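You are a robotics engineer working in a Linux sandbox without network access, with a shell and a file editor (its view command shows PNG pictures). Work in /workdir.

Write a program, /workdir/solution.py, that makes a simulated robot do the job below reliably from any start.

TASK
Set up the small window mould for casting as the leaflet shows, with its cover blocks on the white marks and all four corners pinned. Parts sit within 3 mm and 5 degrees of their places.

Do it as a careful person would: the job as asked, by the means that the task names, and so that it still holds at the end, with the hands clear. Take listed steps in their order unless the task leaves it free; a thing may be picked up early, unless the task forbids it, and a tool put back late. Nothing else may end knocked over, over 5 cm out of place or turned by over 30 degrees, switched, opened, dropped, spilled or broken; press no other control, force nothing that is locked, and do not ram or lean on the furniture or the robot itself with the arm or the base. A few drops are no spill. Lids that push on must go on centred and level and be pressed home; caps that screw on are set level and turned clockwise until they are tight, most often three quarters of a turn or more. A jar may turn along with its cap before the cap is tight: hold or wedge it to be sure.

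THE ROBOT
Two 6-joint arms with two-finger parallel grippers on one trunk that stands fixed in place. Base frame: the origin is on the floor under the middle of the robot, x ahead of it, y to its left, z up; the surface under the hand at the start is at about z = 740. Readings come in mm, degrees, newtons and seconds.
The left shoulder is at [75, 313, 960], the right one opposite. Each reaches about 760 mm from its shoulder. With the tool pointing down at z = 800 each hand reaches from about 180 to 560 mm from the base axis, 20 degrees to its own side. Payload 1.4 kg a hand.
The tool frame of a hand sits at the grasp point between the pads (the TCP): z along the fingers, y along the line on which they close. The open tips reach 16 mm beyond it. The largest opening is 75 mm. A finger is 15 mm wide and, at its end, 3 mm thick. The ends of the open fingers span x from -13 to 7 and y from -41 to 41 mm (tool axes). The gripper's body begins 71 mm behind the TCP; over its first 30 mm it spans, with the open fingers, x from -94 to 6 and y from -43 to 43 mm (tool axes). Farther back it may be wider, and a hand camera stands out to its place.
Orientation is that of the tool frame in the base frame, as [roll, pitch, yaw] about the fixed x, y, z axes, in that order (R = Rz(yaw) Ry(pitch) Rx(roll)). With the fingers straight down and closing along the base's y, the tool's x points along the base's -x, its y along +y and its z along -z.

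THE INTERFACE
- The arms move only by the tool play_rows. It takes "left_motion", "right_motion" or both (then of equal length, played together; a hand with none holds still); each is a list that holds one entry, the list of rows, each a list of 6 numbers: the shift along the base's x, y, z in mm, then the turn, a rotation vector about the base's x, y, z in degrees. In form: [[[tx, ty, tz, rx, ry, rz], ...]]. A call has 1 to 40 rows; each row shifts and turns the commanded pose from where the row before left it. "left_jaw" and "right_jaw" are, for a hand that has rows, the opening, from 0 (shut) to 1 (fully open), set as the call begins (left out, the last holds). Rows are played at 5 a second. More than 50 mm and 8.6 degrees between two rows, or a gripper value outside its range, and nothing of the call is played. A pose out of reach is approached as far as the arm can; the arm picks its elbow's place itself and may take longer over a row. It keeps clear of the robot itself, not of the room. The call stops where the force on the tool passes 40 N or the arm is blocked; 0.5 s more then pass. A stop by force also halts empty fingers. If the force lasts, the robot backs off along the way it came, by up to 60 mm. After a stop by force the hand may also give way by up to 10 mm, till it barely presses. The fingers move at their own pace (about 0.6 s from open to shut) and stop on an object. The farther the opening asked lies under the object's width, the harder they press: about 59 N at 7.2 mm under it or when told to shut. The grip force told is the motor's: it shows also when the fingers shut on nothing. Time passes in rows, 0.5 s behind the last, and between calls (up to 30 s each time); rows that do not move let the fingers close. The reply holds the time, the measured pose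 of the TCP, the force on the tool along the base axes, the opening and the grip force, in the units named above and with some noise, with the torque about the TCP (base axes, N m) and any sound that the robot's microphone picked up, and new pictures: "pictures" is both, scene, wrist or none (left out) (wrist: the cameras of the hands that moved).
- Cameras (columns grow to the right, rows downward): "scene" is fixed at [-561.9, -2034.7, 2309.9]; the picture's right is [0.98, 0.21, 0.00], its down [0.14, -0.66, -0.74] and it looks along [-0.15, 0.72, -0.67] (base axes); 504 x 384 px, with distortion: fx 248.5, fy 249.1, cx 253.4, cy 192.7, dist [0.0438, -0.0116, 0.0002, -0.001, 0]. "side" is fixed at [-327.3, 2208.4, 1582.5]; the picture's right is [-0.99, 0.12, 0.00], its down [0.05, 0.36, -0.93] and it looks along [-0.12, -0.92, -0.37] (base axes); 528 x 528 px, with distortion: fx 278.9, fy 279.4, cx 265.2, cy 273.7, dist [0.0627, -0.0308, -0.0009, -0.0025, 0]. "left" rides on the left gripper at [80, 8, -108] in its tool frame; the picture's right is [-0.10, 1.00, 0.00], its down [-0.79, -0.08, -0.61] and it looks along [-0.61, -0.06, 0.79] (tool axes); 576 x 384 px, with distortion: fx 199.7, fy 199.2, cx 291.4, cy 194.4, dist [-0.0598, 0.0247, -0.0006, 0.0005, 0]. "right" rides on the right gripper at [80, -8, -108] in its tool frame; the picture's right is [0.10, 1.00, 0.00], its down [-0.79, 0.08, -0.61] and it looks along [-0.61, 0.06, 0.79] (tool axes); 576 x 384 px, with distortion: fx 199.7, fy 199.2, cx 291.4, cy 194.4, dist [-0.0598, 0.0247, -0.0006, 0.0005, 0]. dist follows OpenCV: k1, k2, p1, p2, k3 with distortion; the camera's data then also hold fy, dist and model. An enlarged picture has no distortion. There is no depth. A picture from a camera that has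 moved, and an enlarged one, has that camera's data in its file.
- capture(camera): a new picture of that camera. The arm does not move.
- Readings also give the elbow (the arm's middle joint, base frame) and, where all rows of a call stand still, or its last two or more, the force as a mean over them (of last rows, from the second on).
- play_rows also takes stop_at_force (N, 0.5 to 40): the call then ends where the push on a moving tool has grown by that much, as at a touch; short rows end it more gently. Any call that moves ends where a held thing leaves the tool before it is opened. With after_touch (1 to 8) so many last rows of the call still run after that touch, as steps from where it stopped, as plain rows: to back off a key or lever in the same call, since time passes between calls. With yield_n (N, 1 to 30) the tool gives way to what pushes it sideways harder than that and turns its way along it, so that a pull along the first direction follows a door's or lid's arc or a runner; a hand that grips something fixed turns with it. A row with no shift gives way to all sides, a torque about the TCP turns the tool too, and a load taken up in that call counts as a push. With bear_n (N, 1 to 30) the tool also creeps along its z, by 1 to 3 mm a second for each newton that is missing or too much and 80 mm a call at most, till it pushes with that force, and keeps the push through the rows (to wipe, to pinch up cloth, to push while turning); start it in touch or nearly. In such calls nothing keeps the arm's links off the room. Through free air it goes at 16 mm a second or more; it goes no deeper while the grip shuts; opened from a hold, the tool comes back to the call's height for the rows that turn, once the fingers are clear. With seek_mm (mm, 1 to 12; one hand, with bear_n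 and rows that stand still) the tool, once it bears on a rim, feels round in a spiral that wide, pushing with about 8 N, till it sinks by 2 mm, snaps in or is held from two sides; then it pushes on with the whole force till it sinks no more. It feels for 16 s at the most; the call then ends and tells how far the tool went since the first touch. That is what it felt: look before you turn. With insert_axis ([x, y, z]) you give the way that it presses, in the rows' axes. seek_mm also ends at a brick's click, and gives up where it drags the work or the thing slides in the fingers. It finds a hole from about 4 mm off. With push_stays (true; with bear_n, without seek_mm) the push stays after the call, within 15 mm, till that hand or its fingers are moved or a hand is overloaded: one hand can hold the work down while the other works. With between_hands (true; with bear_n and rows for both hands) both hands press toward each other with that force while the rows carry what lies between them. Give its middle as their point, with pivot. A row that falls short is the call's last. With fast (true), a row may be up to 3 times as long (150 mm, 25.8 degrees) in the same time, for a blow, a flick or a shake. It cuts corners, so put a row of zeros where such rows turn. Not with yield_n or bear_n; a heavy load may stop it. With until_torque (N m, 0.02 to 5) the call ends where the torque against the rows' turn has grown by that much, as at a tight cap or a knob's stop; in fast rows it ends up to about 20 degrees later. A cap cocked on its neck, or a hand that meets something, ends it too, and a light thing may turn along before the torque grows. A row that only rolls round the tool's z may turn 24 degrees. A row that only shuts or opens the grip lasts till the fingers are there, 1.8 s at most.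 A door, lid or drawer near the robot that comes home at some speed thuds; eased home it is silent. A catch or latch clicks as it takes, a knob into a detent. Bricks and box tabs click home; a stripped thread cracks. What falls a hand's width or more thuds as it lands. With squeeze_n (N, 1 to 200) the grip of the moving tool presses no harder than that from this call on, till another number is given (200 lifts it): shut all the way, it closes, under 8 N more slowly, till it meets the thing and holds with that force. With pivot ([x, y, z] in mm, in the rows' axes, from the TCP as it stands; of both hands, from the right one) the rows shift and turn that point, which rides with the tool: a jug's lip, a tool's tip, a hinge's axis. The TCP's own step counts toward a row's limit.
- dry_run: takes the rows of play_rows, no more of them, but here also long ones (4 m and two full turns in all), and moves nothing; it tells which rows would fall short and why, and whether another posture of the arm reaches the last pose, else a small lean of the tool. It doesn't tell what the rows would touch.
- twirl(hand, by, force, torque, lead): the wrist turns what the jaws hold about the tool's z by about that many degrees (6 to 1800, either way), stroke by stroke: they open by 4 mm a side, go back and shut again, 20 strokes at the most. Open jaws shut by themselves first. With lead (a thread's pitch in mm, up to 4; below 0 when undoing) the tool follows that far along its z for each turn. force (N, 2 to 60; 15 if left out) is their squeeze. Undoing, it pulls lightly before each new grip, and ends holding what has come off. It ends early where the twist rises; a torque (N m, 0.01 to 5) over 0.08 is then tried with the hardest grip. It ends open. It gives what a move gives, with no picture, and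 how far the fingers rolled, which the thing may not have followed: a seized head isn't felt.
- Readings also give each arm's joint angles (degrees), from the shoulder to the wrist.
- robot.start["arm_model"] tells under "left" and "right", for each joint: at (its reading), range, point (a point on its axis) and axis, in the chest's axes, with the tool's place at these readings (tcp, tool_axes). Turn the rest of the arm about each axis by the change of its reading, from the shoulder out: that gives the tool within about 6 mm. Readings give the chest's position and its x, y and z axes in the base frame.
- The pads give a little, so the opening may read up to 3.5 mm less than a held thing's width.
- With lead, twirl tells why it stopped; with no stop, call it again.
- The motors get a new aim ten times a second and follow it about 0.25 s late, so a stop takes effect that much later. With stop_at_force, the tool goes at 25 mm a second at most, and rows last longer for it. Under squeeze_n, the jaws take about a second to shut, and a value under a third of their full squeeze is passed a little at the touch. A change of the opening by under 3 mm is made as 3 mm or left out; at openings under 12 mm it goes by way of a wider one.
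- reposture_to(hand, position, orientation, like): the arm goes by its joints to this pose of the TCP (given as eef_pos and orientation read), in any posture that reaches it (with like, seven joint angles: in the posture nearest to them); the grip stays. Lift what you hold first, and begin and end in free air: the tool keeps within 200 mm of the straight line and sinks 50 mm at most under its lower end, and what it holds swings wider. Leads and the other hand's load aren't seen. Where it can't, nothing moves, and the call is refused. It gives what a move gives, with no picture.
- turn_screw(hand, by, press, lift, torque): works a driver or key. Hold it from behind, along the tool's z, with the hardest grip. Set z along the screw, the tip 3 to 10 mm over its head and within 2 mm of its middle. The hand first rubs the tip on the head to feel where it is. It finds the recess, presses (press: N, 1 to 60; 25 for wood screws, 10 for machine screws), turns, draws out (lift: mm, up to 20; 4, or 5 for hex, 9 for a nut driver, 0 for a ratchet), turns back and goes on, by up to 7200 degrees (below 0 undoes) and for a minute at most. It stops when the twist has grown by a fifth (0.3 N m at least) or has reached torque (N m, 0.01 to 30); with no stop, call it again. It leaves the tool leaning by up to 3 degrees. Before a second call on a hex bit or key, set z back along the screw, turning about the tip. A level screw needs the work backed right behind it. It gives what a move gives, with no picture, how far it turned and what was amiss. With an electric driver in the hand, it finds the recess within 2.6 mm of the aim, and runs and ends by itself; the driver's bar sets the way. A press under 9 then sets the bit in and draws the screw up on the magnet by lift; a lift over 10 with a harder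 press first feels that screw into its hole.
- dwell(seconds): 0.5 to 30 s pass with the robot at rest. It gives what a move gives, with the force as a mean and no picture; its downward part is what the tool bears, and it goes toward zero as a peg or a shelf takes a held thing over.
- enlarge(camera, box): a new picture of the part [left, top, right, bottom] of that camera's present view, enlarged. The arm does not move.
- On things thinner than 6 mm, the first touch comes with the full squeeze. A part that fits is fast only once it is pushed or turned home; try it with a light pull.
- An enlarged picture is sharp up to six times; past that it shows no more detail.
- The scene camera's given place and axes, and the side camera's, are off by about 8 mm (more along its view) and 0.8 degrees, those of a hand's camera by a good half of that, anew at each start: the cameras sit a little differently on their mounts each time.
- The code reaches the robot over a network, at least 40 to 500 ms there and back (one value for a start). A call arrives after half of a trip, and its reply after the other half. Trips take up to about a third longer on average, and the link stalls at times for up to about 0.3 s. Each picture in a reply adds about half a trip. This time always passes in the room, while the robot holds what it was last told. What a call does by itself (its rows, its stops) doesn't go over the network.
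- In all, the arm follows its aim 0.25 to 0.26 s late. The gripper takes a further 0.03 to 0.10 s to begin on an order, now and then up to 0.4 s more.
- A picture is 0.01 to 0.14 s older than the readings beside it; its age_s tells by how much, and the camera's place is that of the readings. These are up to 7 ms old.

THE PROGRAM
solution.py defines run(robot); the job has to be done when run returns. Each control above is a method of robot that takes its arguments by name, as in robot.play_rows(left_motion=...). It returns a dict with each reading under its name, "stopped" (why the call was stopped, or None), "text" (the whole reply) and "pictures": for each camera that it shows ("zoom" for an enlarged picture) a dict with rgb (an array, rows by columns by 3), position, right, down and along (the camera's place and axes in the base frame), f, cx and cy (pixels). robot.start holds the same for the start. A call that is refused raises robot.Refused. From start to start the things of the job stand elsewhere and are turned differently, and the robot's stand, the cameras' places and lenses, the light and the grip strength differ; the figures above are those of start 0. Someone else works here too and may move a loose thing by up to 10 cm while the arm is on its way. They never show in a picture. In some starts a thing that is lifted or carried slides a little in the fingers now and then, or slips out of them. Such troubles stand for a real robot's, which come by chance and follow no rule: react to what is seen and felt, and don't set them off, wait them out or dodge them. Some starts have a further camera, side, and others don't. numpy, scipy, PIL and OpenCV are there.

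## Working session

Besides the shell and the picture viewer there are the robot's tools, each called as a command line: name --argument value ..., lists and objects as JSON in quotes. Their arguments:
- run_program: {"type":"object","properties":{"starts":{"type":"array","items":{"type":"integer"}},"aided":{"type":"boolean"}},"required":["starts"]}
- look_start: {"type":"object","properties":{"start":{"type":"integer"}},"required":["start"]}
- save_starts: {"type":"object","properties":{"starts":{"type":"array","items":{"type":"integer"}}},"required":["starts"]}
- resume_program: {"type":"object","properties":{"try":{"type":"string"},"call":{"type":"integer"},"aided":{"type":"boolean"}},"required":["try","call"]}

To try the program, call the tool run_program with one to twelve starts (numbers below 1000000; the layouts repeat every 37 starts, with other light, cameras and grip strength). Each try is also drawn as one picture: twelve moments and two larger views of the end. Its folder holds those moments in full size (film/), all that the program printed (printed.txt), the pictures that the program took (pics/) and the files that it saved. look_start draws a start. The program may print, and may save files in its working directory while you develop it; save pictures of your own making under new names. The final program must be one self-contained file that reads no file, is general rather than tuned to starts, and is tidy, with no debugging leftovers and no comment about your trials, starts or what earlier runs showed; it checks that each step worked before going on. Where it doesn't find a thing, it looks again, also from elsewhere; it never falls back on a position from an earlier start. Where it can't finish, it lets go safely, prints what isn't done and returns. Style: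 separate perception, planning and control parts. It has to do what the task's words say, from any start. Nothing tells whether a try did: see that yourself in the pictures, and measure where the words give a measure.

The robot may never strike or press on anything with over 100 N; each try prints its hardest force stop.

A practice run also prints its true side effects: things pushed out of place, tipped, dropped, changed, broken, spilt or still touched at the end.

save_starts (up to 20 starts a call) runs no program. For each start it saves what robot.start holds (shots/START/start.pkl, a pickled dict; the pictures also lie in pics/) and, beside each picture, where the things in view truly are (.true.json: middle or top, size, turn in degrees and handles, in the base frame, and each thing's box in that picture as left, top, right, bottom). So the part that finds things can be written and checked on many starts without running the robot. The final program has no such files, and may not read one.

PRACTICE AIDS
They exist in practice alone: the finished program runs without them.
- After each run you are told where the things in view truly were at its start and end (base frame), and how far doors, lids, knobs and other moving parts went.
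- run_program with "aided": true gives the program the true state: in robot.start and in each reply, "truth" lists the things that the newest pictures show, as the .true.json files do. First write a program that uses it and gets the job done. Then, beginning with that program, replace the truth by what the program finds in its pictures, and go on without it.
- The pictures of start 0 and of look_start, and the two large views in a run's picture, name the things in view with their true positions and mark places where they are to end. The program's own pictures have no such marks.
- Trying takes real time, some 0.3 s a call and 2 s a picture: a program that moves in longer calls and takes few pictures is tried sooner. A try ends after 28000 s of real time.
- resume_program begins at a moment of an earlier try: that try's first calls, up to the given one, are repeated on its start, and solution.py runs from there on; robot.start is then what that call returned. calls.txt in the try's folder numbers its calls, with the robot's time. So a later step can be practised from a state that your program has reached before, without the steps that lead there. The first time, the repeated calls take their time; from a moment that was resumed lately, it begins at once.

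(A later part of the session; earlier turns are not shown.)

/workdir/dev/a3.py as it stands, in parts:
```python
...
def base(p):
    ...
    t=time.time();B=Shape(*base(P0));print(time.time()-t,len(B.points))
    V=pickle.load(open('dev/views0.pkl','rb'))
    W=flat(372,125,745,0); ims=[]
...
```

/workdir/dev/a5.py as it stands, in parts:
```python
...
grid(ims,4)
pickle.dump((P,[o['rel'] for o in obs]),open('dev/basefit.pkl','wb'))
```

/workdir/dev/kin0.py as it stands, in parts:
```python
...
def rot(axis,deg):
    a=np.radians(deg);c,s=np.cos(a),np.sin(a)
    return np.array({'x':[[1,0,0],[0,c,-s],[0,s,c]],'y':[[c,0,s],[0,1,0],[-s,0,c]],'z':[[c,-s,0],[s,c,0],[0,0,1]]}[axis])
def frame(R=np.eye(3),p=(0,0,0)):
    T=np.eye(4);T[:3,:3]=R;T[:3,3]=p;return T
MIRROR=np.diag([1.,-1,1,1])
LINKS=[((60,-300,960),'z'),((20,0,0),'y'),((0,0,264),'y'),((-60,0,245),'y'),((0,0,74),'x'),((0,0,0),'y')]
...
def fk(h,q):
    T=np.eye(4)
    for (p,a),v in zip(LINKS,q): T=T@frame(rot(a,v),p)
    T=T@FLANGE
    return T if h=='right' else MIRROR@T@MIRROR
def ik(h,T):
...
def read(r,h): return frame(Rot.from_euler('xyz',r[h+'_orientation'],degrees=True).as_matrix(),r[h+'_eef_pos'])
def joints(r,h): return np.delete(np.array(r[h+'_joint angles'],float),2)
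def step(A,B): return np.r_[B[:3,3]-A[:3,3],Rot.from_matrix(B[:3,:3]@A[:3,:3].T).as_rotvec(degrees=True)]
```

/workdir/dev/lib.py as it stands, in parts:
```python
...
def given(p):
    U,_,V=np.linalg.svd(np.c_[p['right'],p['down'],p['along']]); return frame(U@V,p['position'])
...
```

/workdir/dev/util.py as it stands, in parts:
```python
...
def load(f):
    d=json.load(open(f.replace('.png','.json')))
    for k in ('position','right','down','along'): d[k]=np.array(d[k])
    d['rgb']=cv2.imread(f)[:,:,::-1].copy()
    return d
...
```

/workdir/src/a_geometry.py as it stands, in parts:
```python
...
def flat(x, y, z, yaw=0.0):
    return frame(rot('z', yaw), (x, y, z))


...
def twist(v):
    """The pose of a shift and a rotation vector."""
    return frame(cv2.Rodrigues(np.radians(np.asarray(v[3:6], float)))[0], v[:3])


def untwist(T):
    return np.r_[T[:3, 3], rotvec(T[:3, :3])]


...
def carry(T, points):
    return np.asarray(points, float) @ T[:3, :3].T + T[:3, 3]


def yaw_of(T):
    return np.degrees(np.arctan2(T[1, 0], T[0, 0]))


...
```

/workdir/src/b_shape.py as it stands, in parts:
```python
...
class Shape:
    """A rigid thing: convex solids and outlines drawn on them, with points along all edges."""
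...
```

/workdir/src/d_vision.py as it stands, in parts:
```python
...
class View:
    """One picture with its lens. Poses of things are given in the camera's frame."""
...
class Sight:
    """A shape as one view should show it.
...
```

View /workdir/pics/mont.png

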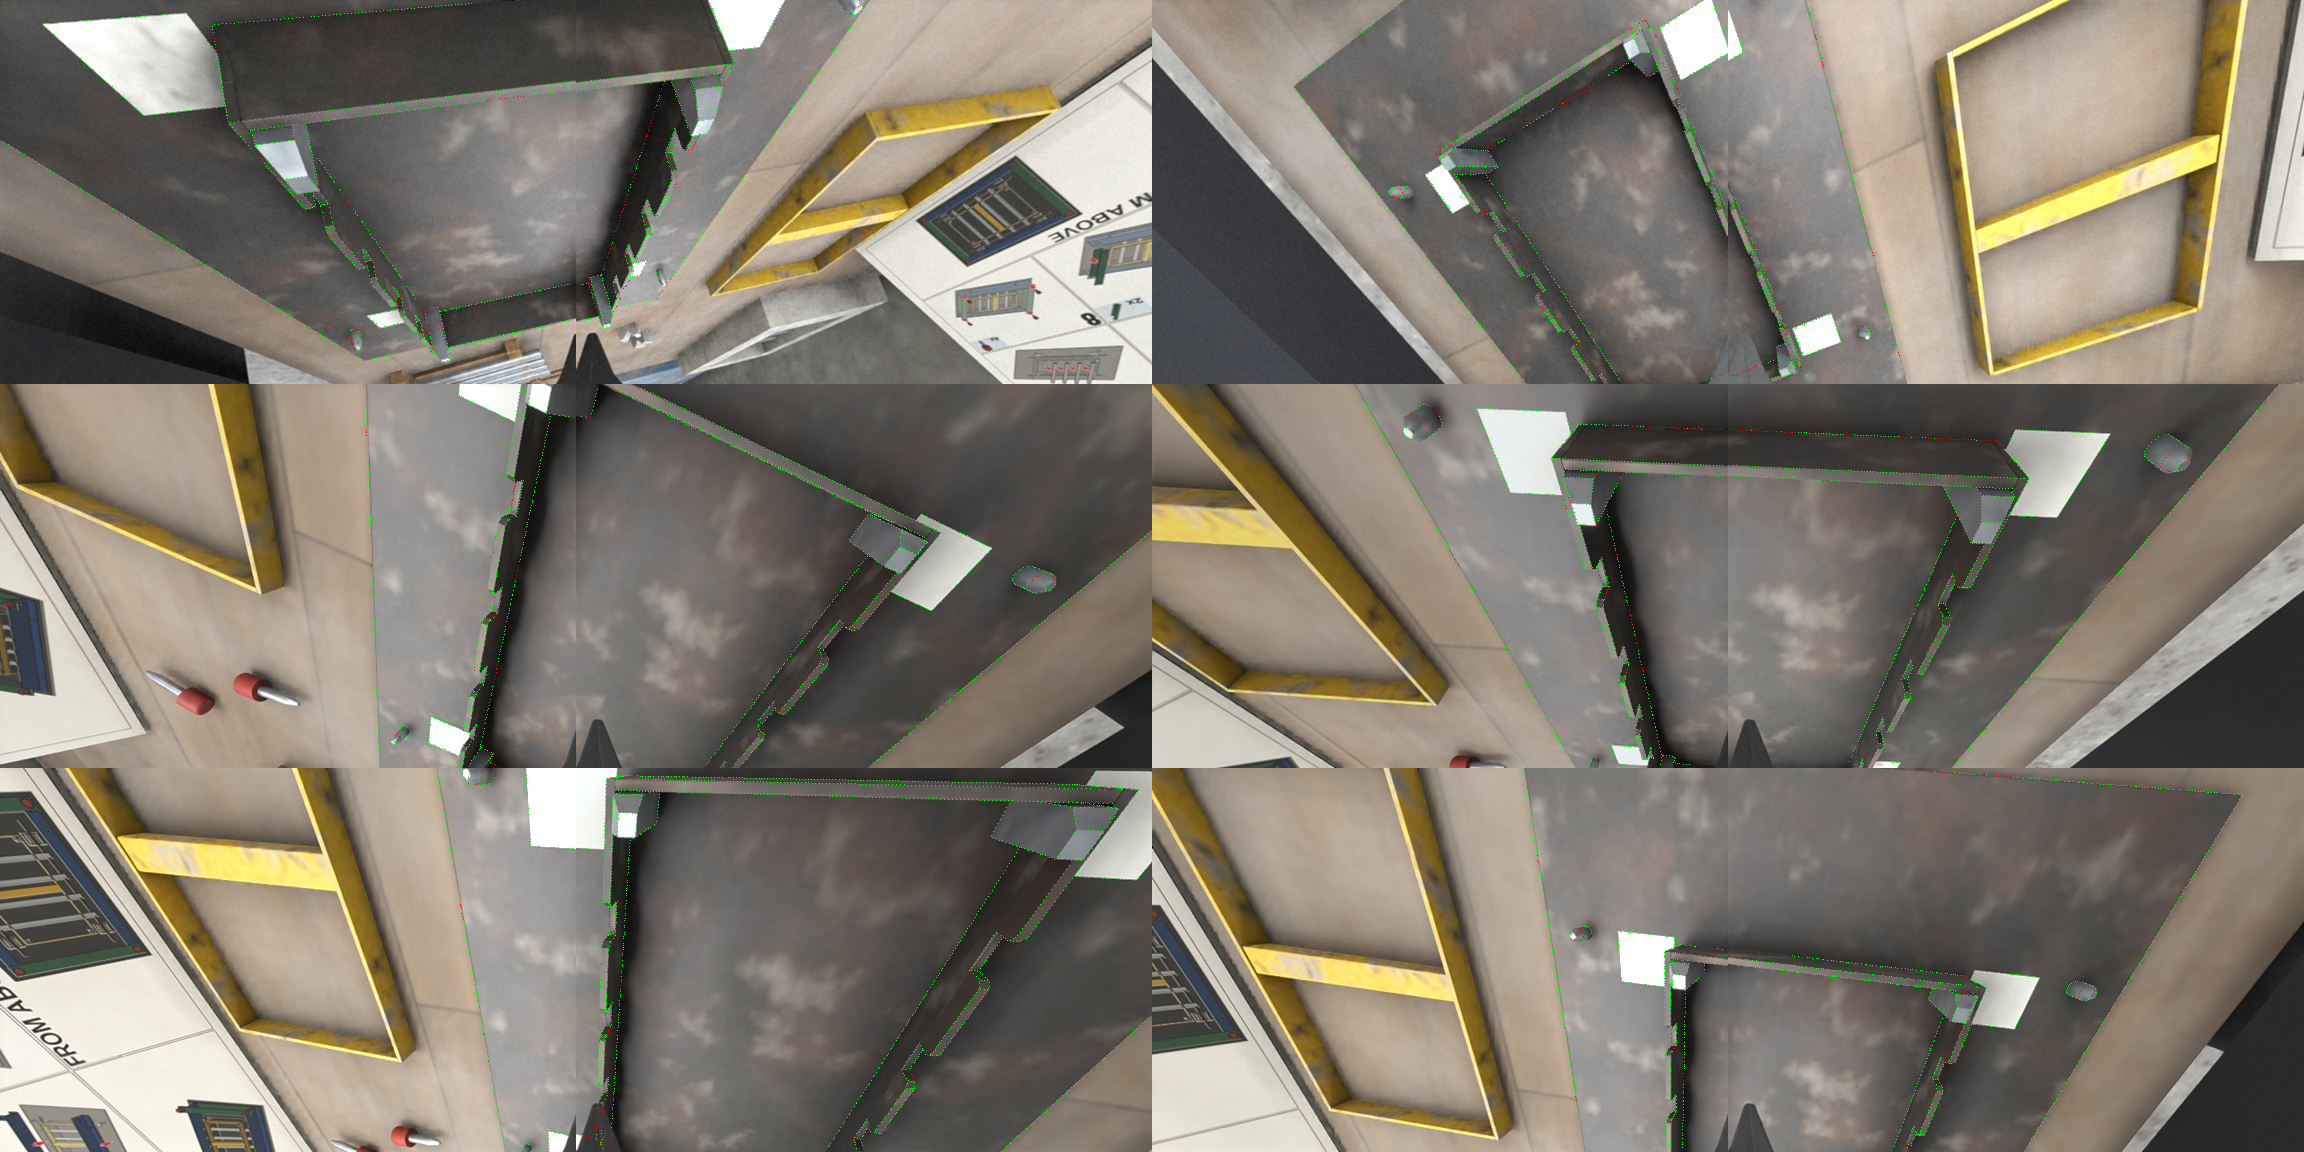

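```bash
cd /workdir; cat > dev/a6.py <<'EOF'
import sys; sys.path.insert(0,'dev')
from a3 import *
import kin0
from kin0 import fk,ik,read,joints
V=pickle.load(open('dev/views0.pkl','rb')); P,rels=pickle.load(open('dev/basefit.pkl','rb'))
for d,r in zip(V,rels): r=r.copy(); r[:3,3]*=.9985; d['rel']=r
def chain(h,q):
    T=np.eye(4);out=[]
    for (p,a),v in zip(kin0.LINKS,q): T=T@frame(rot(a,v),p); out.append(T)
    return out
def torques(q):
    Ts=chain('right',q); tcp=Ts[-1]@kin0.FLANGE
    ms=[(1.47,carry(Ts[1],[0,0,132])),(1.0,carry(Ts[2],[-55,0,122])),(.47,carry(Ts[3],[-20,0,55])),(.4,carry(Ts[4],[0,0,0])),(.9,carry(tcp,[-40,0,-90]))]
    out=[]
    for j in range(6):
        ax=Ts[j][:3,'xyz'.index(kin0.LINKS[j][1])]
        out.append(sum(np.cross(c-Ts[j][:3,3],[0,0,-9.81*m])@ax/1000 for k,(m,c) in enumerate(ms) if k+1>=j))
    return np.array(out)
for h in('left','right'):
    S=[d for d in V if d['h']==h]
    for d in S: d['q']=joints(d['r'],h); d['tau']=torques(d['q'])
    X=np.mean([inv(fk(h,d['q']))@given(d['pics'][0]) for d in S],0); U,_,Vt=np.linalg.svd(X[:3,:3]); X[:3,:3]=U@Vt
    print('scatter of given mount',np.std([untwist(inv(X)@inv(fk(h,d['q']))@given(d['pics'][0])) for d in S],0))
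    for d in S: d['q']=ik(h,given(d['pics'][0])@inv(X))
    prev=None
    for d in S:
        d['dir']=np.sign(d['q']-prev) if prev is not None else np.zeros(6); prev=d['q']
    for mode in ('off','off+sag','off+sag+sign','off+sag+dir','off+sag+scale','off+sag+all'):
        def res(x,prior=True):
            W=flat(x[0],x[1],745,x[2]); r=[]
            for d in S:
                q=d['q']+x[9:15]
                if 'sag' in mode: q=q+x[15:21]*d['tau']
                if 'sign' in mode or 'all' in mode: q=q+x[21:27]*np.tanh(d['tau']/.05)
                if 'dir' in mode or 'all' in mode: q=q+x[27:33]*d['dir']
                if 'scale' in mode or 'all' in mode: q=q+x[33:39]*(d['q']-[0,30,90,40,90,0])/50
                T=fk(h,q); Tm=W@inv(d['rel'])@inv(X@twist(x[3:9]))
                r.append(step(T,Tm)*[1,1,1,3,3,3])
            r=np.array(r)
            return np.r_[r.ravel(),x[3:9]/[4,4,4,.5,.5,.5]*.3,x[9:]/10] if prior else r/[1,1,1,3,3,3]
        x=np.zeros(39);x[:3]=332,152,7
        x=least_squares(res,x).x
        print(h,mode,'rms',res(x,False).std(0));print('   base',x[:3],'mount',x[3:9],'off',x[9:15],'sag',x[15:21]);print('   sign',x[21:27],'dir',x[27:33],'scale',x[33:])
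EOF
time python3 dev/a6.py
```

```text
scatter of given mount [0.38 0.59 0.35 0.05 0.04 0.05]
left off rms [1.49 0.7  1.2  0.21 0.29 0.18]
   base [309.77 149.8   -0.68] mount [-4.09  3.29 -3.33 -0.29  0.56  0.56] off [-0.01 -0.09  0.78  3.56 -1.93 -8.41] sag [0. 0. 0. 0. 0. 0.]
   sign [0. 0. 0. 0. 0. 0.] dir [0. 0. 0. 0. 0. 0.] scale [0. 0. 0. 0. 0. 0.]
left off+sag rms [1.31 0.62 1.13 0.16 0.23 0.19]
   base [311.92 149.07  -0.75] mount [-4.01  2.54 -2.72 -0.33  0.56  0.64] off [-0.01  0.71 -2.28  3.87 -1.85 -8.43] sag [ 0.   -0.04  0.4   0.14 -0.73  4.19]
   sign [0. 0. 0. 0. 0. 0.] dir [0. 0. 0. 0. 0. 0.] scale [0. 0. 0. 0. 0. 0.]
left off+sag+sign rms [1.31 0.61 1.13 0.16 0.22 0.2 ]
   base [311.89 149.12  -0.75] mount [-4.    2.59 -2.81 -0.32  0.57  0.64] off [-0.01  0.37 -1.    3.85 -1.85 -8.42] sag [-0.   -0.04  0.35 -0.01 -0.9   0.03]
   sign [ 0.    0.37 -1.    0.08  0.04  0.38] dir [0. 0. 0. 0. 0. 0.] scale [0. 0. 0. 0. 0. 0.]
left off+sag+dir rms [1.33 0.51 1.05 0.16 0.2  0.16]
   base [312.02 149.03  -0.77] mount [-4.07  3.01 -3.19 -0.32  0.58  0.64] off [-0.    0.62 -2.23  3.74 -1.86 -8.44] sag [ 0.   -0.01  0.4   0.15 -0.69  0.92]
   sign [ 0. -0.  0. -0. -0. -0.] dir [-0.09 -0.16 -0.05  0.02 -0.02  0.03] scale [0. 0. 0. 0. 0. 0.]
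left off+sag+scale rms [1.22 0.53 1.07 0.17 0.24 0.15]
   base [314.4  148.44  -0.58] mount [-3.7   1.64 -1.86 -0.3   0.57  0.68] off [-0.01 -4.41 -2.07  4.05 -1.87 -8.28] sag [0.   0.53 0.17 0.11 0.12 3.37]
   sign [-0.  0.  0.  0. -0. -0.] dir [-0.  0.  0. -0.  0. -0.] scale [-0.22 -3.59  0.84  0.67  0.4   0.09]
left off+sag+all rms [1.15 0.42 0.99 0.17 0.21 0.12]
   base [314.3  148.25  -0.6 ] mount [-3.65  1.76 -2.09 -0.23  0.57  0.67] off [-0.01 -1.99 -1.12  3.99 -1.87 -8.25] sag [-0.    0.5   0.19 -0.09  1.39  0.01]
   sign [ 0.   -1.99 -1.11  0.06  0.07  0.1 ] dir [-0.06 -0.21 -0.12 -0.01 -0.01 -0.02] scale [-0.12 -3.01  1.04  0.72  1.25  0.09]
scatter of given mount [0.54 0.49 0.45 0.05 0.04 0.05]
right off rms [1.86 1.1  0.94 0.14 0.2  0.16]
   base [323.57 151.82   0.01] mount [-2.74  2.41  5.08 -0.3   0.02  0.24] off [0.01 0.45 0.39 1.55 1.29 6.27] sag [0. 0. 0. 0. 0. 0.]
   sign [0. 0. 0. 0. 0. 0.] dir [0. 0. 0. 0. 0. 0.] scale [0. 0. 0. 0. 0. 0.]
right off+sag rms [1.91 1.02 0.76 0.14 0.19 0.16]
   base [323.22 151.37  -0.03] mount [-2.74  2.19  5.26 -0.31  0.03  0.23] off [ 0.01 -0.26 -0.54  1.48  1.34  6.32] sag [ 0.    0.05  0.18  0.07 -0.2   1.46]
   sign [0. 0. 0. 0. 0. 0.] dir [0. 0. 0. 0. 0. 0.] scale [0. 0. 0. 0. 0. 0.]
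right off+sag+sign rms [1.9  1.03 0.75 0.13 0.19 0.16]
   base [323.21 151.35  -0.03] mount [-2.74  2.18  5.25 -0.31  0.03  0.23] off [ 0.01 -0.13 -0.25 -0.03  1.34  6.32] sag [ 0.    0.05  0.17  0.07 -0.52 -0.09]
   sign [ 0.   -0.13 -0.25  1.51  0.08  0.12] dir [0. 0. 0. 0. 0. 0.] scale [0. 0. 0. 0. 0. 0.]
right off+sag+dir rms [1.7  0.71 0.81 0.13 0.2  0.09]
   base [323.73 151.71   0.02] mount [-2.68  3.09  3.84 -0.33  0.02  0.28] off [ 0.01  0.34 -1.65  1.51  1.33  6.23] sag [ 0.    0.03  0.31 -0.12 -0.18  0.33]
   sign [ 0.  0. -0.  0. -0. -0.] dir [-0.17  0.02  0.04  0.03 -0.07 -0.03] scale [0. 0. 0. 0. 0. 0.]
right off+sag+scale rms [1.88 0.96 0.83 0.14 0.19 0.14]
   base [327.26 150.08  -0.45] mount [-2.7   3.29  4.2  -0.31  0.    0.28] off [ 0.01  0.11 -1.33  1.48  1.33  6.28] sag [-0.    0.05  0.26 -0.09  0.49 -2.03]
   sign [ 0. -0. -0.  0.  0. -0.] dir [-0. -0.  0. -0.  0.  0.] scale [-0.43 -0.13  0.02  0.    0.29 -0.  ]
right off+sag+all rms [1.69 0.73 0.8  0.13 0.21 0.09]
   base [323.49 151.7    0.05] mount [-2.69  3.04  3.84 -0.3   0.02  0.27] off [ 0.01  0.03 -0.75 -0.11  1.32  6.22] sag [-0.    0.05  0.29 -0.18 -0.02 -0.06]
   sign [ 0.    0.03 -0.75  1.66  0.07 -0.05] dir [-0.17  0.02  0.05  0.04 -0.06 -0.  ] scale [ 0.02 -0.17 -0.07 -0.14  0.22 -0.04]
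real	0m54.514s
user	0m54.599s
sys	0m0.104s
```

```bash
cd /workdir; cat > dev/a7.py <<'EOF'
import sys; sys.path.insert(0,'dev')
from a3 import *
import kin0
from kin0 import fk,ik,read,joints
exec(open('dev/a6.py').read().split("V=pickle")[1].join(["V=pickle",""]).split("for h in('left'")[0])
def fk2(h,q,e):
    T=np.eye(4)
    for (p,a),v,x in zip(kin0.LINKS,q,e): T=T@frame(None,p)@twist(x)@frame(rot(a,v))
    T=T@kin0.FLANGE
    return T if h=='right' else kin0.MIRROR@T@kin0.MIRROR
for h in('left','right'):
    S=[d for d in V if d['h']==h]
    for d in S: d['q']=joints(d['r'],h); d['tau']=torques(d['q'])
    Xs=[inv(read(d['r'],h))@given(d['pics'][0]) for d in S]; X=np.mean(Xs,0); U,_,Vt=np.linalg.svd(X[:3,:3]); X[:3,:3]=U@Vt
    print('mount vs eef',np.std([untwist(inv(X)@x) for x in Xs],0), 'eef vs fk',np.std([step(read(d['r'],h),fk(h,d['q'])) for d in S],0))
    print('zoom vs full',np.std([step(given(d['pics'][0]),given(d['pics'][2])) for d in S],0))
    print(np.array([untwist(inv(X)@x) for x in Xs])[:8])
    for src in (0,2):
      for d in S: d['q2']=ik(h,given(d['pics'][src])@inv(X))
      for mode in ('z','full'):
        def res(x,prior=True):
            W=flat(x[0],x[1],745,x[2]); r=[]; e=x[21:].reshape(6,6)*(1 if mode=='full' else 0); e[0]=x[21:27]
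            for d in S:
                q=d['q2' if src else 'q']+x[9:15]+x[15:21]*d['tau']
                T=fk2(h,q,e); Tm=W@inv(d['rel'])@inv(X@twist(x[3:9]))
                r.append(step(T,Tm)*[1,1,1,3,3,3])
            r=np.array(r)
            return np.r_[r.ravel(),x[3:9]/[4,4,4,.5,.5,.5]*.3,x[9:21]/10,(x[21:].reshape(6,6)/[5,5,5,1,1,1]).ravel()*.3] if prior else r/[1,1,1,3,3,3]
        x=np.zeros(57);x[:3]=320,152,0
        x=least_squares(res,x,method='lm').x
        print(h,src,mode,'rms',res(x,False).std(0));print('   base',x[:3],'mount',x[3:9],'off',x[9:15],'sag',x[15:21]);print(x[21:].reshape(6,6)[:6 if mode=='full' else 1])
    print(np.c_[res(x,False),[d['q'] for d in S]])
EOF
export OMP_NUM_THREADS=1; time python3 dev/a7.py
```

```text
mount vs eef [0.37 0.52 0.38 0.04 0.03 0.04] eef vs fk [0.19 0.17 0.17 0.04 0.05 0.05]
zoom vs full [0.03 0.   0.04 0.   0.   0.  ]
[[-0.46  0.54  0.7   0.02 -0.01  0.07]
 [ 0.28 -0.03 -0.13  0.01  0.01 -0.02]
 [ 0.34 -0.56 -0.28  0.    0.03 -0.01]
 [-0.6  -0.34 -0.45 -0.06  0.07  0.01]
 [-0.23 -0.05 -0.37  0.01  0.07  0.02]
 [-0.34  0.29  0.52  0.01 -0.01 -0.02]
 [ 0.02  0.87  0.16  0.04 -0.02 -0.04]
 [-0.09  0.61  0.34  0.07 -0.04 -0.03]]
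left 0 z rms [1.42 0.69 1.14 0.14 0.23 0.19]
   base [310.67 148.8   -0.7 ] mount [-4.2   2.62 -2.57 -0.34  0.54  0.63] off [-0.01  0.55 -1.95  4.33 -1.91 -8.39] sag [ 0.   -0.01  0.31  0.34 -0.21  4.19]
[[ 0.   -0.   -2.73  0.17 -0.42 -0.  ]]
left 0 full rms [1.22 0.55 1.09 0.17 0.23 0.14]
   base [313.03 150.29  -0.46] mount [-4.16  5.1  -6.19 -0.31  0.54  0.66] off [ 0.01  1.32 -0.64  2.82 -1.49 -7.79] sag [ 0.   -0.08  0.1   0.05  0.06 -2.95]
[[ 0.   -0.   -2.41  0.48 -0.36  0.  ]
 [ 2.6  -0.4  -2.42  0.04  0.15  0.01]
 [ 1.18 -0.4   3.98 -0.02 -0.07 -0.54]
 [-1.82 -0.39 -1.75  0.33  0.31  0.14]
 [ 2.27 -0.4  -0.24 -0.17  0.2  -0.19]
 [ 2.27  6.9  -1.81 -0.17 -0.87 -0.73]]
left 2 z rms [1.3  0.61 1.12 0.15 0.22 0.19]
   base [311.15 149.36  -0.72] mount [-3.9   2.94 -3.11 -0.35  0.56  0.62] off [-0.    0.49 -1.59  4.38 -1.9  -8.41] sag [ 0.   -0.01  0.24  0.35 -0.39  3.81]
[[ 0.    0.   -3.37  0.08 -0.35  0.  ]]
left 2 full rms [1.14 0.48 1.06 0.16 0.22 0.13]
   base [313.47 150.44  -0.56] mount [-3.87  5.22 -6.52 -0.33  0.55  0.65] off [ 0.01  1.28 -0.38  2.83 -1.54 -7.83] sag [ 0.   -0.07  0.04  0.12 -0.04 -4.2 ]
[[-0.    0.   -2.64  0.39 -0.34  0.  ]
 [ 3.17 -0.24 -2.64  0.03  0.14  0.  ]
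 [ 1.   -0.24  3.61 -0.08 -0.04 -0.51]
 [-1.73 -0.23 -1.47  0.22  0.31  0.1 ]
 [ 2.55 -0.24 -0.78 -0.17  0.18 -0.09]
 [ 2.55  6.81 -1.55 -0.17 -0.87 -0.79]]
[[  -1.58    0.92    1.19   -0.14   -0.07    0.13   22.2    31.7    89.9    60.4    93.6    82.8 ]
 [  -0.33    0.08   -0.3     0.03   -0.07   -0.      6.2    -2.8   126.     45.3    60.4   -47.8 ]
 [  -0.8     0.23    0.27   -0.17    0.05   -0.15   41.3    12.1   113.1    49.4   105.    -43.3 ]
 [  -0.06   -1.06   -0.16    0.11   -0.03   -0.09   20.3    26.1    97.7    60.6    79.1  -101.2 ]
 [   0.74   -0.14   -0.64    0.2    -0.08    0.01  -10.9    -8.8   120.7    66.2    56.8  -103.8 ]
 [  -0.52    0.12    1.03   -0.22   -0.24    0.17   16.9    29.1    95.2    61.4    93.7    93.  ]
 [   1.78   -0.09    0.73   -0.     -0.13    0.04   15.7    31.1    96.6    56.4    77.2    44.9 ]
 [  -0.7     0.07    0.11   -0.02   -0.02    0.1     9.2    39.3    70.1    77.8    74.5    39.6 ]
 [  -0.46   -0.18   -0.28   -0.2     0.08    0.02   -0.1    -8.    146.8    16.4    50.8   -68.2 ]
 [  -0.1    -0.17   -0.61   -0.05   -0.01    0.     -3.1    22.6   101.9    62.2    51.    -60.  ]
 [   0.05    0.01   -0.28    0.02    0.19    0.06   39.6    28.5    84.5    67.8    99.3   -60.8 ]
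 [  -0.22   -0.39   -0.22   -0.07   -0.1    -0.19   49.2    -4.6   121.     57.5   103.9   -74.  ]
 [  -0.97    0.46    0.11    0.01   -0.23   -0.09   14.5    -2.1   127.2    38.8    64.3   -17.8 ]
 [  -0.68   -0.51    0.29   -0.09   -0.06    0.    -12.9     1.1   113.1    60.2    59.4    52.3 ]
 [  -0.54    0.69    1.16   -0.02   -0.26    0.24  -10.5   -14.3   127.     47.2    63.1     5.7 ]
 [  -0.56    0.79    1.21   -0.1    -0.07    0.09   25.9     3.5   110.3    53.1    83.5   -38.7 ]
 [  -0.32    0.43    1.35   -0.23   -0.03   -0.27   36.6    -9.9   136.6    31.6    97.5   -29.7 ]
 [   0.28   -0.11    0.1     0.25   -0.14    0.12   38.4    34.5    69.4    81.5    95.9   -45.6 ]
 [   0.07   -0.5    -0.55    0.17    0.14   -0.16   26.3    21.2    83.3    77.2    83.6   -66.9 ]
 [   0.25    0.33   -0.4    -0.04    0.05    0.02   32.3    11.2   104.6    62.8    91.5   -50.9 ]
 [   0.38   -0.23   -0.21    0.25    0.07   -0.12   30.5    25.3    77.7    77.2    79.7   -54.7 ]
 [   4.27   -0.75   -3.9     0.4     0.83    0.22   15.5     7.2   116.5    41.8    92.5    70.8 ]]
mount vs eef [0.49 0.44 0.45 0.04 0.03 0.03] eef vs fk [0.22 0.25 0.3  0.05 0.06 0.06]
zoom vs full [0.03 0.02 0.02 0.   0.   0.  ]
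[[ 0.23 -0.03 -0.11  0.04  0.02  0.01]
 [ 0.52 -0.95 -0.56 -0.07  0.    0.02]
 [ 0.54  0.2   0.33  0.01 -0.03 -0.02]
 [-0.77  0.4  -0.13 -0.03  0.04  0.04]
 [ 0.55 -0.15 -0.26  0.04  0.02  0.02]
 [-0.51  0.45  0.47 -0.02  0.06  0.01]
 [-0.72  0.09  0.28 -0.03  0.    0.03]
 [ 0.36  0.26 -0.5   0.05  0.01 -0.01]]
right 0 z rms [1.83 0.97 0.65 0.14 0.21 0.16]
   base [323.23 150.51  -0.21] mount [-3.55  2.2   4.99 -0.32  0.08  0.3 ] off [0.01 0.5  0.04 1.65 0.89 6.67] sag [0.   0.04 0.09 0.01 0.48 3.39]
[[-0.    0.   -1.25  0.19 -1.01  0.  ]]
right 0 full rms [1.57 0.69 0.73 0.14 0.2  0.13]
   base [316.72 149.08   0.03] mount [-3.31  9.07 -2.94 -0.31  0.02  0.31] off [-0.    0.98  0.17  0.42  0.86  6.31] sag [ 0.    0.    0.19 -0.    0.6  -2.37]
[[ 0.   -0.    3.12 -0.11 -1.74 -0.  ]
 [-3.89  1.65  3.12  0.59  0.11 -0.02]
 [ 0.49  1.68  1.68 -0.16  0.02  0.3 ]
 [ 0.05  1.67 -0.86 -0.29  0.05  0.11]
 [ 1.88  1.67  7.92  0.09 -0.05 -0.09]
 [ 1.89  6.84  4.89  0.1   0.7  -0.42]]
right 2 z rms [1.85 0.87 0.46 0.13 0.19 0.15]
   base [323.14 151.6   -0.22] mount [-3.13  2.6   5.18 -0.31  0.04  0.28] off [0.01 0.28 0.89 1.57 0.88 6.67] sag [ 0.    0.03 -0.05  0.13  0.18  2.01]
[[-0.   -0.   -1.75 -0.02 -0.84  0.  ]]
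right 2 full rms [1.62 0.6  0.59 0.15 0.19 0.13]
   base [317.95 149.69  -0.08] mount [-2.92  9.72 -3.11 -0.3  -0.01  0.3 ] off [-0.    1.01  0.81  0.6   0.9   6.24] sag [ 0.   -0.    0.02  0.08  0.34 -3.11]
[[ 0.   -0.    1.84 -0.23 -1.54  0.  ]
 [-2.26  1.09  1.84  0.4   0.11 -0.02]
 [ 0.12  1.1   1.48 -0.17  0.09  0.37]
 [ 0.5   1.09 -1.5  -0.34  0.07  0.17]
 [ 1.98  1.1   5.54  0.1  -0.04  0.15]
 [ 1.99  7.7   4.37  0.1   0.69 -0.35]]
[[  0.09  -1.17  -0.31  -0.03  -0.15  -0.23  32.5   65.6   32.8   78.9   62.3    5.4 ]
 [ -0.45   0.2    0.54  -0.23  -0.15   0.07  24.2   26.1   88.9   48.6   63.3   55.1 ]
 [  1.53  -1.23  -1.03   0.04   0.1   -0.08  43.3   17.2  101.8   30.4   82.9    3.2 ]
 [  1.87   0.24   0.42   0.21   0.14  -0.08  63.7   54.6   53.1   58.2   95.7  -47.6 ]
 [  0.49  -0.14  -0.06  -0.08   0.3    0.18  44.3   21.9   76.9   59.6   89.6   46.3 ]
 [  1.78  -0.3    0.65  -0.09  -0.05  -0.16  55.7   42.2   75.5   41.8   80.7  -35.5 ]
 [ -0.67   0.41   0.67  -0.06   0.03   0.01  47.1   41.8   61.7   58.9   69.9  -59.2 ]
 [ -1.77  -0.34   0.02  -0.07  -0.25  -0.09  61.6   38.1   64.6   63.2  110.2   30.4 ]
 [ -0.32   0.52   0.14   0.04   0.12   0.18  58.7   59.1   42.9   60.    98.2  -34.9 ]
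 [ -4.9   -0.09   0.07  -0.08  -0.68  -0.01  61.1   21.2  101.1   28.7  111.7   23.4 ]
 [ -1.87   0.76   0.93  -0.22  -0.03   0.05  35.7   62.    43.1   61.    52.   -34.5 ]
 [  1.33  -0.36  -0.27  -0.05   0.05  -0.14  39.    44.8   67.7   53.9   65.7   41.7 ]
 [  0.83  -0.77   0.38   0.15   0.05  -0.07  44.4   -1.   120.6   21.4   76.5    9.3 ]
 [ -1.24   0.5    0.48  -0.11  -0.07   0.07  41.5   36.9   76.9   41.4   70.     3.  ]
 [ -0.78   0.78   0.08   0.3    0.08   0.09  40.2   47.6   46.8   76.8   69.9   70.  ]
 [  1.37  -0.39  -0.71   0.21   0.22  -0.16  59.5   60.2   38.4   76.7   98.2  -36.5 ]
 [ -0.99   0.59  -0.92  -0.15   0.03   0.3   51.9   55.6   51.    55.8   85.5   -1.  ]
 [  2.18  -0.62  -1.11  -0.     0.09   0.16  53.3   45.9   67.5   43.4   97.4   64.4 ]
 [ -0.03   0.44  -0.94  -0.01   0.03   0.1   42.4    4.6  119.1   20.    80.6  -30.6 ]
 [  2.07  -0.18   0.4    0.32   0.11  -0.05  50.4   15.7   95.6   42.6   87.    89.8 ]
 [ -0.77   0.93   0.53  -0.06  -0.01  -0.01  45.1   17.3  114.7   10.    67.3  -63.1 ]
 [  0.24   0.21   0.02  -0.13   0.13  -0.    29.5   23.4   89.4   48.5   58.9  -68.2 ]]
real	1m54.840s
user	1m54.699s
sys	0m0.124s
```

```bash
cd /workdir; cat > dev/a8.py <<'EOF'
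import sys; sys.path.insert(0,'dev')
from a3 import *
import kin0
from kin0 import fk,ik,read,joints
V=pickle.load(open('dev/views0.pkl','rb')); P,rels=pickle.load(open('dev/basefit.pkl','rb'))
for h in('left','right'):
    S=[d for d in V if d['h']==h]
    A=np.vstack([np.c_[read(d['r'],h)[:3,:3],np.eye(3)] for d in S]); b=np.hstack([d['pics'][0]['position']-read(d['r'],h)[:3,3] for d in S])
    x=np.linalg.lstsq(A,b,rcond=None)[0]; print(x,(A@x-b).reshape(-1,3).std(0))
P=dict(px=149.7,py=184.7,pt=4.5,mx=92.5,my=100,mw=16.1,ml=13.1,cx=72.5,cy=110,ct=2.8,ctx=3,ch=31.8,nz=19.3,nw=6.5,nc=2,ncz=3,b1=22,b2=66,dx=127.5,dy=110,dr=3.5,dh=11,dt=16,dtr=1.4,qx0=59,qx1=69,qy0=96.5,qy1=106.5,qh=36,qt=44,qi=4,qj=0.01)
B=Shape(*base(P))
F=Shape([box(-72.5,-69.5,-110,110,0,18),box(69.5,72.5,-110,110,0,18),box(-72.5,72.5,107,110,0,18),box(-72.5,72.5,-110,-107,0,18),box(-72.5,72.5,-7,7,8,18)])
for d,r in zip(V,rels):
    vs=[View(p) for p in d['pics']]
    f=Fit([Sight(v,B,lambda x:twist(x)@r) for v in vs],[1,1,1,.3,.3,.3]); d['rel']=twist(f.x)@r; d['cov']=f.cov
    f0=Fit([Sight(vs[0],B,lambda x:twist(x)@d['rel'])],[1,1,1,.3,.3,.3])
    fr=lambda x:flat(613-318+x[0],76-151+x[1],-5+x[3],-1+x[2])
    g=Fit([Sight(v,F,lambda x:d['rel']@fr(x)) for v in vs],[8,8,2,.1])
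    print(d['h'],f.sigma,round(f.support,2),'full-all',f0.x,'frame',fr(g.x)[:2,3],round(yaw_of(fr(g.x)),2),g.count,round(g.support,2))
pickle.dump(V,open('dev/views0.pkl','wb'))
EOF
export OMP_NUM_THREADS=1; time python3 dev/a8.py
```

```text
[  79.78    7.79 -107.96    0.47    0.67    0.42] [0.15 0.12 0.18]
[  79.86   -7.87 -107.71   -0.15    0.94    0.33] [0.17 0.19 0.11]
left [0.07 0.09 0.06 0.02 0.01 0.01] 0.84 full-all [-0.04  0.02  0.07  0.06 -0.03 -0.02] frame [283.08 -73.59] -0.63 1108 0.81
left [0.09 0.08 0.04 0.02 0.02 0.02] 0.83 full-all [-0.09  0.06  0.13  0.1  -0.04  0.01] frame [283.35 -73.65] -0.55 1098 0.77
left [0.13 0.15 0.08 0.03 0.02 0.02] 0.8 full-all [-0.42  0.07 -0.09  0.06  0.04  0.03] frame [283.07 -73.48] -0.45 1296 0.8
left [0.06 0.1  0.05 0.02 0.01 0.01] 0.86 full-all [-0.07 -0.07  0.12  0.08 -0.01 -0.02] frame [282.62 -72.5 ] -0.52 1077 0.84
left [0.15 0.11 0.07 0.02 0.02 0.02] 0.86 full-all [ 0.04  0.22  0.32  0.12 -0.08  0.01] frame [283.09 -73.43] -0.51 1420 0.82
left [0.08 0.1  0.06 0.03 0.01 0.01] 0.83 full-all [ 0.03  0.02  0.12  0.06 -0.06 -0.02] frame [282.9  -74.46] -0.58 1138 0.83
left [0.07 0.1  0.05 0.03 0.01 0.01] 0.83 full-all [-0.2  -0.38 -0.14 -0.05 -0.01  0.03] frame [283.76 -74.99] -1.43 432 0.58
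left [0.13 0.18 0.11 0.04 0.02 0.02] 0.87 full-all [-0.46 -0.63 -0.32 -0.09 -0.    0.06] frame [282.94 -73.62] -0.48 551 0.72
left [0.05 0.04 0.03 0.01 0.01 0.01] 0.88 full-all [-0.13 -0.02  0.14  0.08 -0.01 -0.02] frame [283.48 -74.04] -0.57 1440 0.82
left [0.09 0.07 0.05 0.02 0.02 0.02] 0.87 full-all [-0.09 -0.03  0.    0.07 -0.06  0.05] frame [282.91 -73.63] -0.61 962 0.82
left [0.12 0.18 0.09 0.03 0.02 0.02] 0.83 full-all [-0.13 -0.34  0.13  0.01 -0.03 -0.03] frame [283.01 -73.55] -0.55 1835 0.87
left [0.14 0.2  0.09 0.04 0.02 0.02] 0.82 full-all [-0.44  0.23  0.04  0.09  0.03 -0.01] frame [283.04 -73.69] -0.46 898 0.88
left [0.08 0.12 0.04 0.02 0.02 0.01] 0.84 full-all [-0.17  0.06  0.08  0.09 -0.   -0.01] frame [283.24 -73.83] -0.58 509 0.83
left [0.21 0.23 0.15 0.04 0.03 0.02] 0.82 full-all [-1.44  0.09 -0.56  0.03  0.2   0.01] frame [282.51 -73.33] -0.5 894 0.84
left [0.13 0.14 0.07 0.03 0.02 0.02] 0.87 full-all [ 0.26 -0.5   0.44  0.04 -0.05 -0.06] frame [282.98 -73.26] -0.55 685 0.76
left [0.14 0.12 0.06 0.03 0.02 0.02] 0.85 full-all [-0.19  0.27  0.21  0.12 -0.02  0.03] frame [282.95 -73.56] -0.54 1125 0.85
left [0.1  0.11 0.06 0.03 0.02 0.02] 0.83 full-all [-0.04  0.17  0.14  0.11 -0.04 -0.01] frame [283.6 -73.7] -0.57 887 0.81
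left [0.17 0.23 0.11 0.04 0.03 0.02] 0.85 full-all [-0.65  0.41 -0.12  0.09  0.06  0.07] frame [283.58 -73.75] -0.6 1692 0.88
left [0.16 0.21 0.08 0.04 0.02 0.02] 0.88 full-all [-0.14  0.2   0.15  0.09 -0.03  0.  ] frame [282.93 -73.44] -0.52 1869 0.86
left [0.16 0.16 0.08 0.03 0.03 0.02] 0.87 full-all [-0.32  0.28  0.02  0.1   0.01  0.03] frame [282.95 -73.47] -0.52 1441 0.85
left [0.18 0.21 0.12 0.04 0.03 0.02] 0.92 full-all [-0.18 -0.01 -0.22  0.06 -0.02  0.03] frame [282.98 -73.82] -0.59 1571 0.84
left [0.13 0.16 0.09 0.04 0.02 0.01] 0.46 full-all [-1.02 -1.3   2.28 -0.27  0.21  0.06] frame [279.9  -65.05] -0.24 1221 0.58
right [0.08 0.1  0.08 0.02 0.01 0.01] 0.87 full-all [-0.29  0.06  1.18  0.19  0.02  0.05] frame [282.81 -75.04] -0.5 496 0.43
right [0.18 0.26 0.21 0.05 0.03 0.02] 0.86 full-all [-0.86 -1.29  0.56 -0.12  0.16 -0.03] frame [283.77 -73.83] -0.59 702 0.83
right [0.07 0.11 0.06 0.02 0.01 0.01] 0.83 full-all [ 0.32 -0.3   0.39  0.04 -0.02 -0.1 ] frame [282.86 -73.59] -0.49 963 0.76
right [0.07 0.09 0.04 0.02 0.01 0.01] 0.88 full-all [-0.07  0.01 -0.03  0.03 -0.03 -0.02] frame [282.82 -73.89] -0.54 799 0.95
right [0.21 0.28 0.24 0.05 0.03 0.02] 0.84 full-all [-0.51 -0.92  0.18 -0.03 -0.    0.05] frame [282.65 -74.47] -0.55 704 0.78
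right [0.06 0.05 0.03 0.02 0.01 0.01] 0.86 full-all [ 0.01  0.15  0.12  0.1  -0.03 -0.03] frame [283.35 -73.55] -0.52 1199 0.89
right [0.09 0.11 0.05 0.02 0.02 0.02] 0.86 full-all [ 0.11  0.5   0.11  0.16 -0.07 -0.05] frame [282.97 -73.8 ] -0.54 906 0.94
right [0.08 0.13 0.06 0.02 0.01 0.01] 0.86 full-all [-0.07  0.19  0.11  0.12 -0.02 -0.  ] frame [283.05 -73.64] -0.67 774 0.74
right [0.07 0.06 0.05 0.02 0.02 0.01] 0.87 full-all [-0.03 -0.09 -0.12 -0.   -0.05 -0.02] frame [283.45 -73.05] -0.61 1449 0.92
right [0.06 0.1  0.04 0.02 0.01 0.01] 0.85 full-all [-0.14 -0.1   0.25  0.1   0.    0.02] frame [283.34 -73.91] -0.53 901 0.78
right [0.05 0.06 0.05 0.02 0.01 0.01] 0.87 full-all [-0.21 -0.28  0.61  0.12 -0.04  0.11] frame [282.88 -75.69] -0.53 1204 0.82
right [0.08 0.12 0.07 0.03 0.02 0.01] 0.86 full-all [ 0.78  0.55 -0.3   0.1  -0.2  -0.1 ] frame [283.25 -74.27] -0.87 404 0.25
right [0.1  0.14 0.07 0.02 0.01 0.02] 0.85 full-all [ 0.29 -0.14  0.33  0.09 -0.1  -0.05] frame [282.96 -73.59] -0.49 959 0.8
right [0.08 0.1  0.06 0.02 0.01 0.01] 0.86 full-all [-0.24 -0.09  0.37  0.08  0.03 -0.06] frame [283.33 -74.12] -0.61 993 0.86
right [0.15 0.2  0.12 0.04 0.02 0.02] 0.85 full-all [-0.29 -0.14 -0.04  0.02 -0.01  0.02] frame [282.02 -74.29] -0.8 369 0.39
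right [0.11 0.11 0.06 0.03 0.02 0.01] 0.82 full-all [-0.03  0.04 -0.25  0.02 -0.06 -0.03] frame [283.33 -73.28] -0.69 1650 0.87
right [0.05 0.06 0.04 0.02 0.01 0.01] 0.84 full-all [-0.11  0.11  0.13  0.1  -0.01 -0.01] frame [283.18 -73.51] -0.57 1264 0.89
right [0.09 0.08 0.06 0.02 0.02 0.01] 0.87 full-all [ 0.08 -0.14 -0.14  0.04 -0.08  0.02] frame [280.27 -73.74] 0.18 434 0.52
right [0.15 0.11 0.06 0.02 0.02 0.02] 0.84 full-all [ 0.05  0.52  0.26  0.18 -0.03 -0.05] frame [283.13 -73.43] -0.54 1264 0.86
right [0.15 0.18 0.11 0.04 0.02 0.02] 0.84 full-all [-0.71 -0.02  0.14  0.05  0.09 -0.02] frame [282.12 -74.13] -0.66 504 0.66
right [0.08 0.09 0.04 0.02 0.01 0.01] 0.84 full-all [-0.12  0.22  0.08  0.13 -0.02 -0.02] frame [282.39 -74.58] -0.67 669 0.95
right [0.18 0.17 0.07 0.02 0.02 0.02] 0.84 full-all [-0.2   0.44  0.28  0.15 -0.02 -0.02] frame [282.82 -73.15] -0.5 1517 0.83
real	0m21.122s
user	0m19.415s
sys	0m1.651s
```

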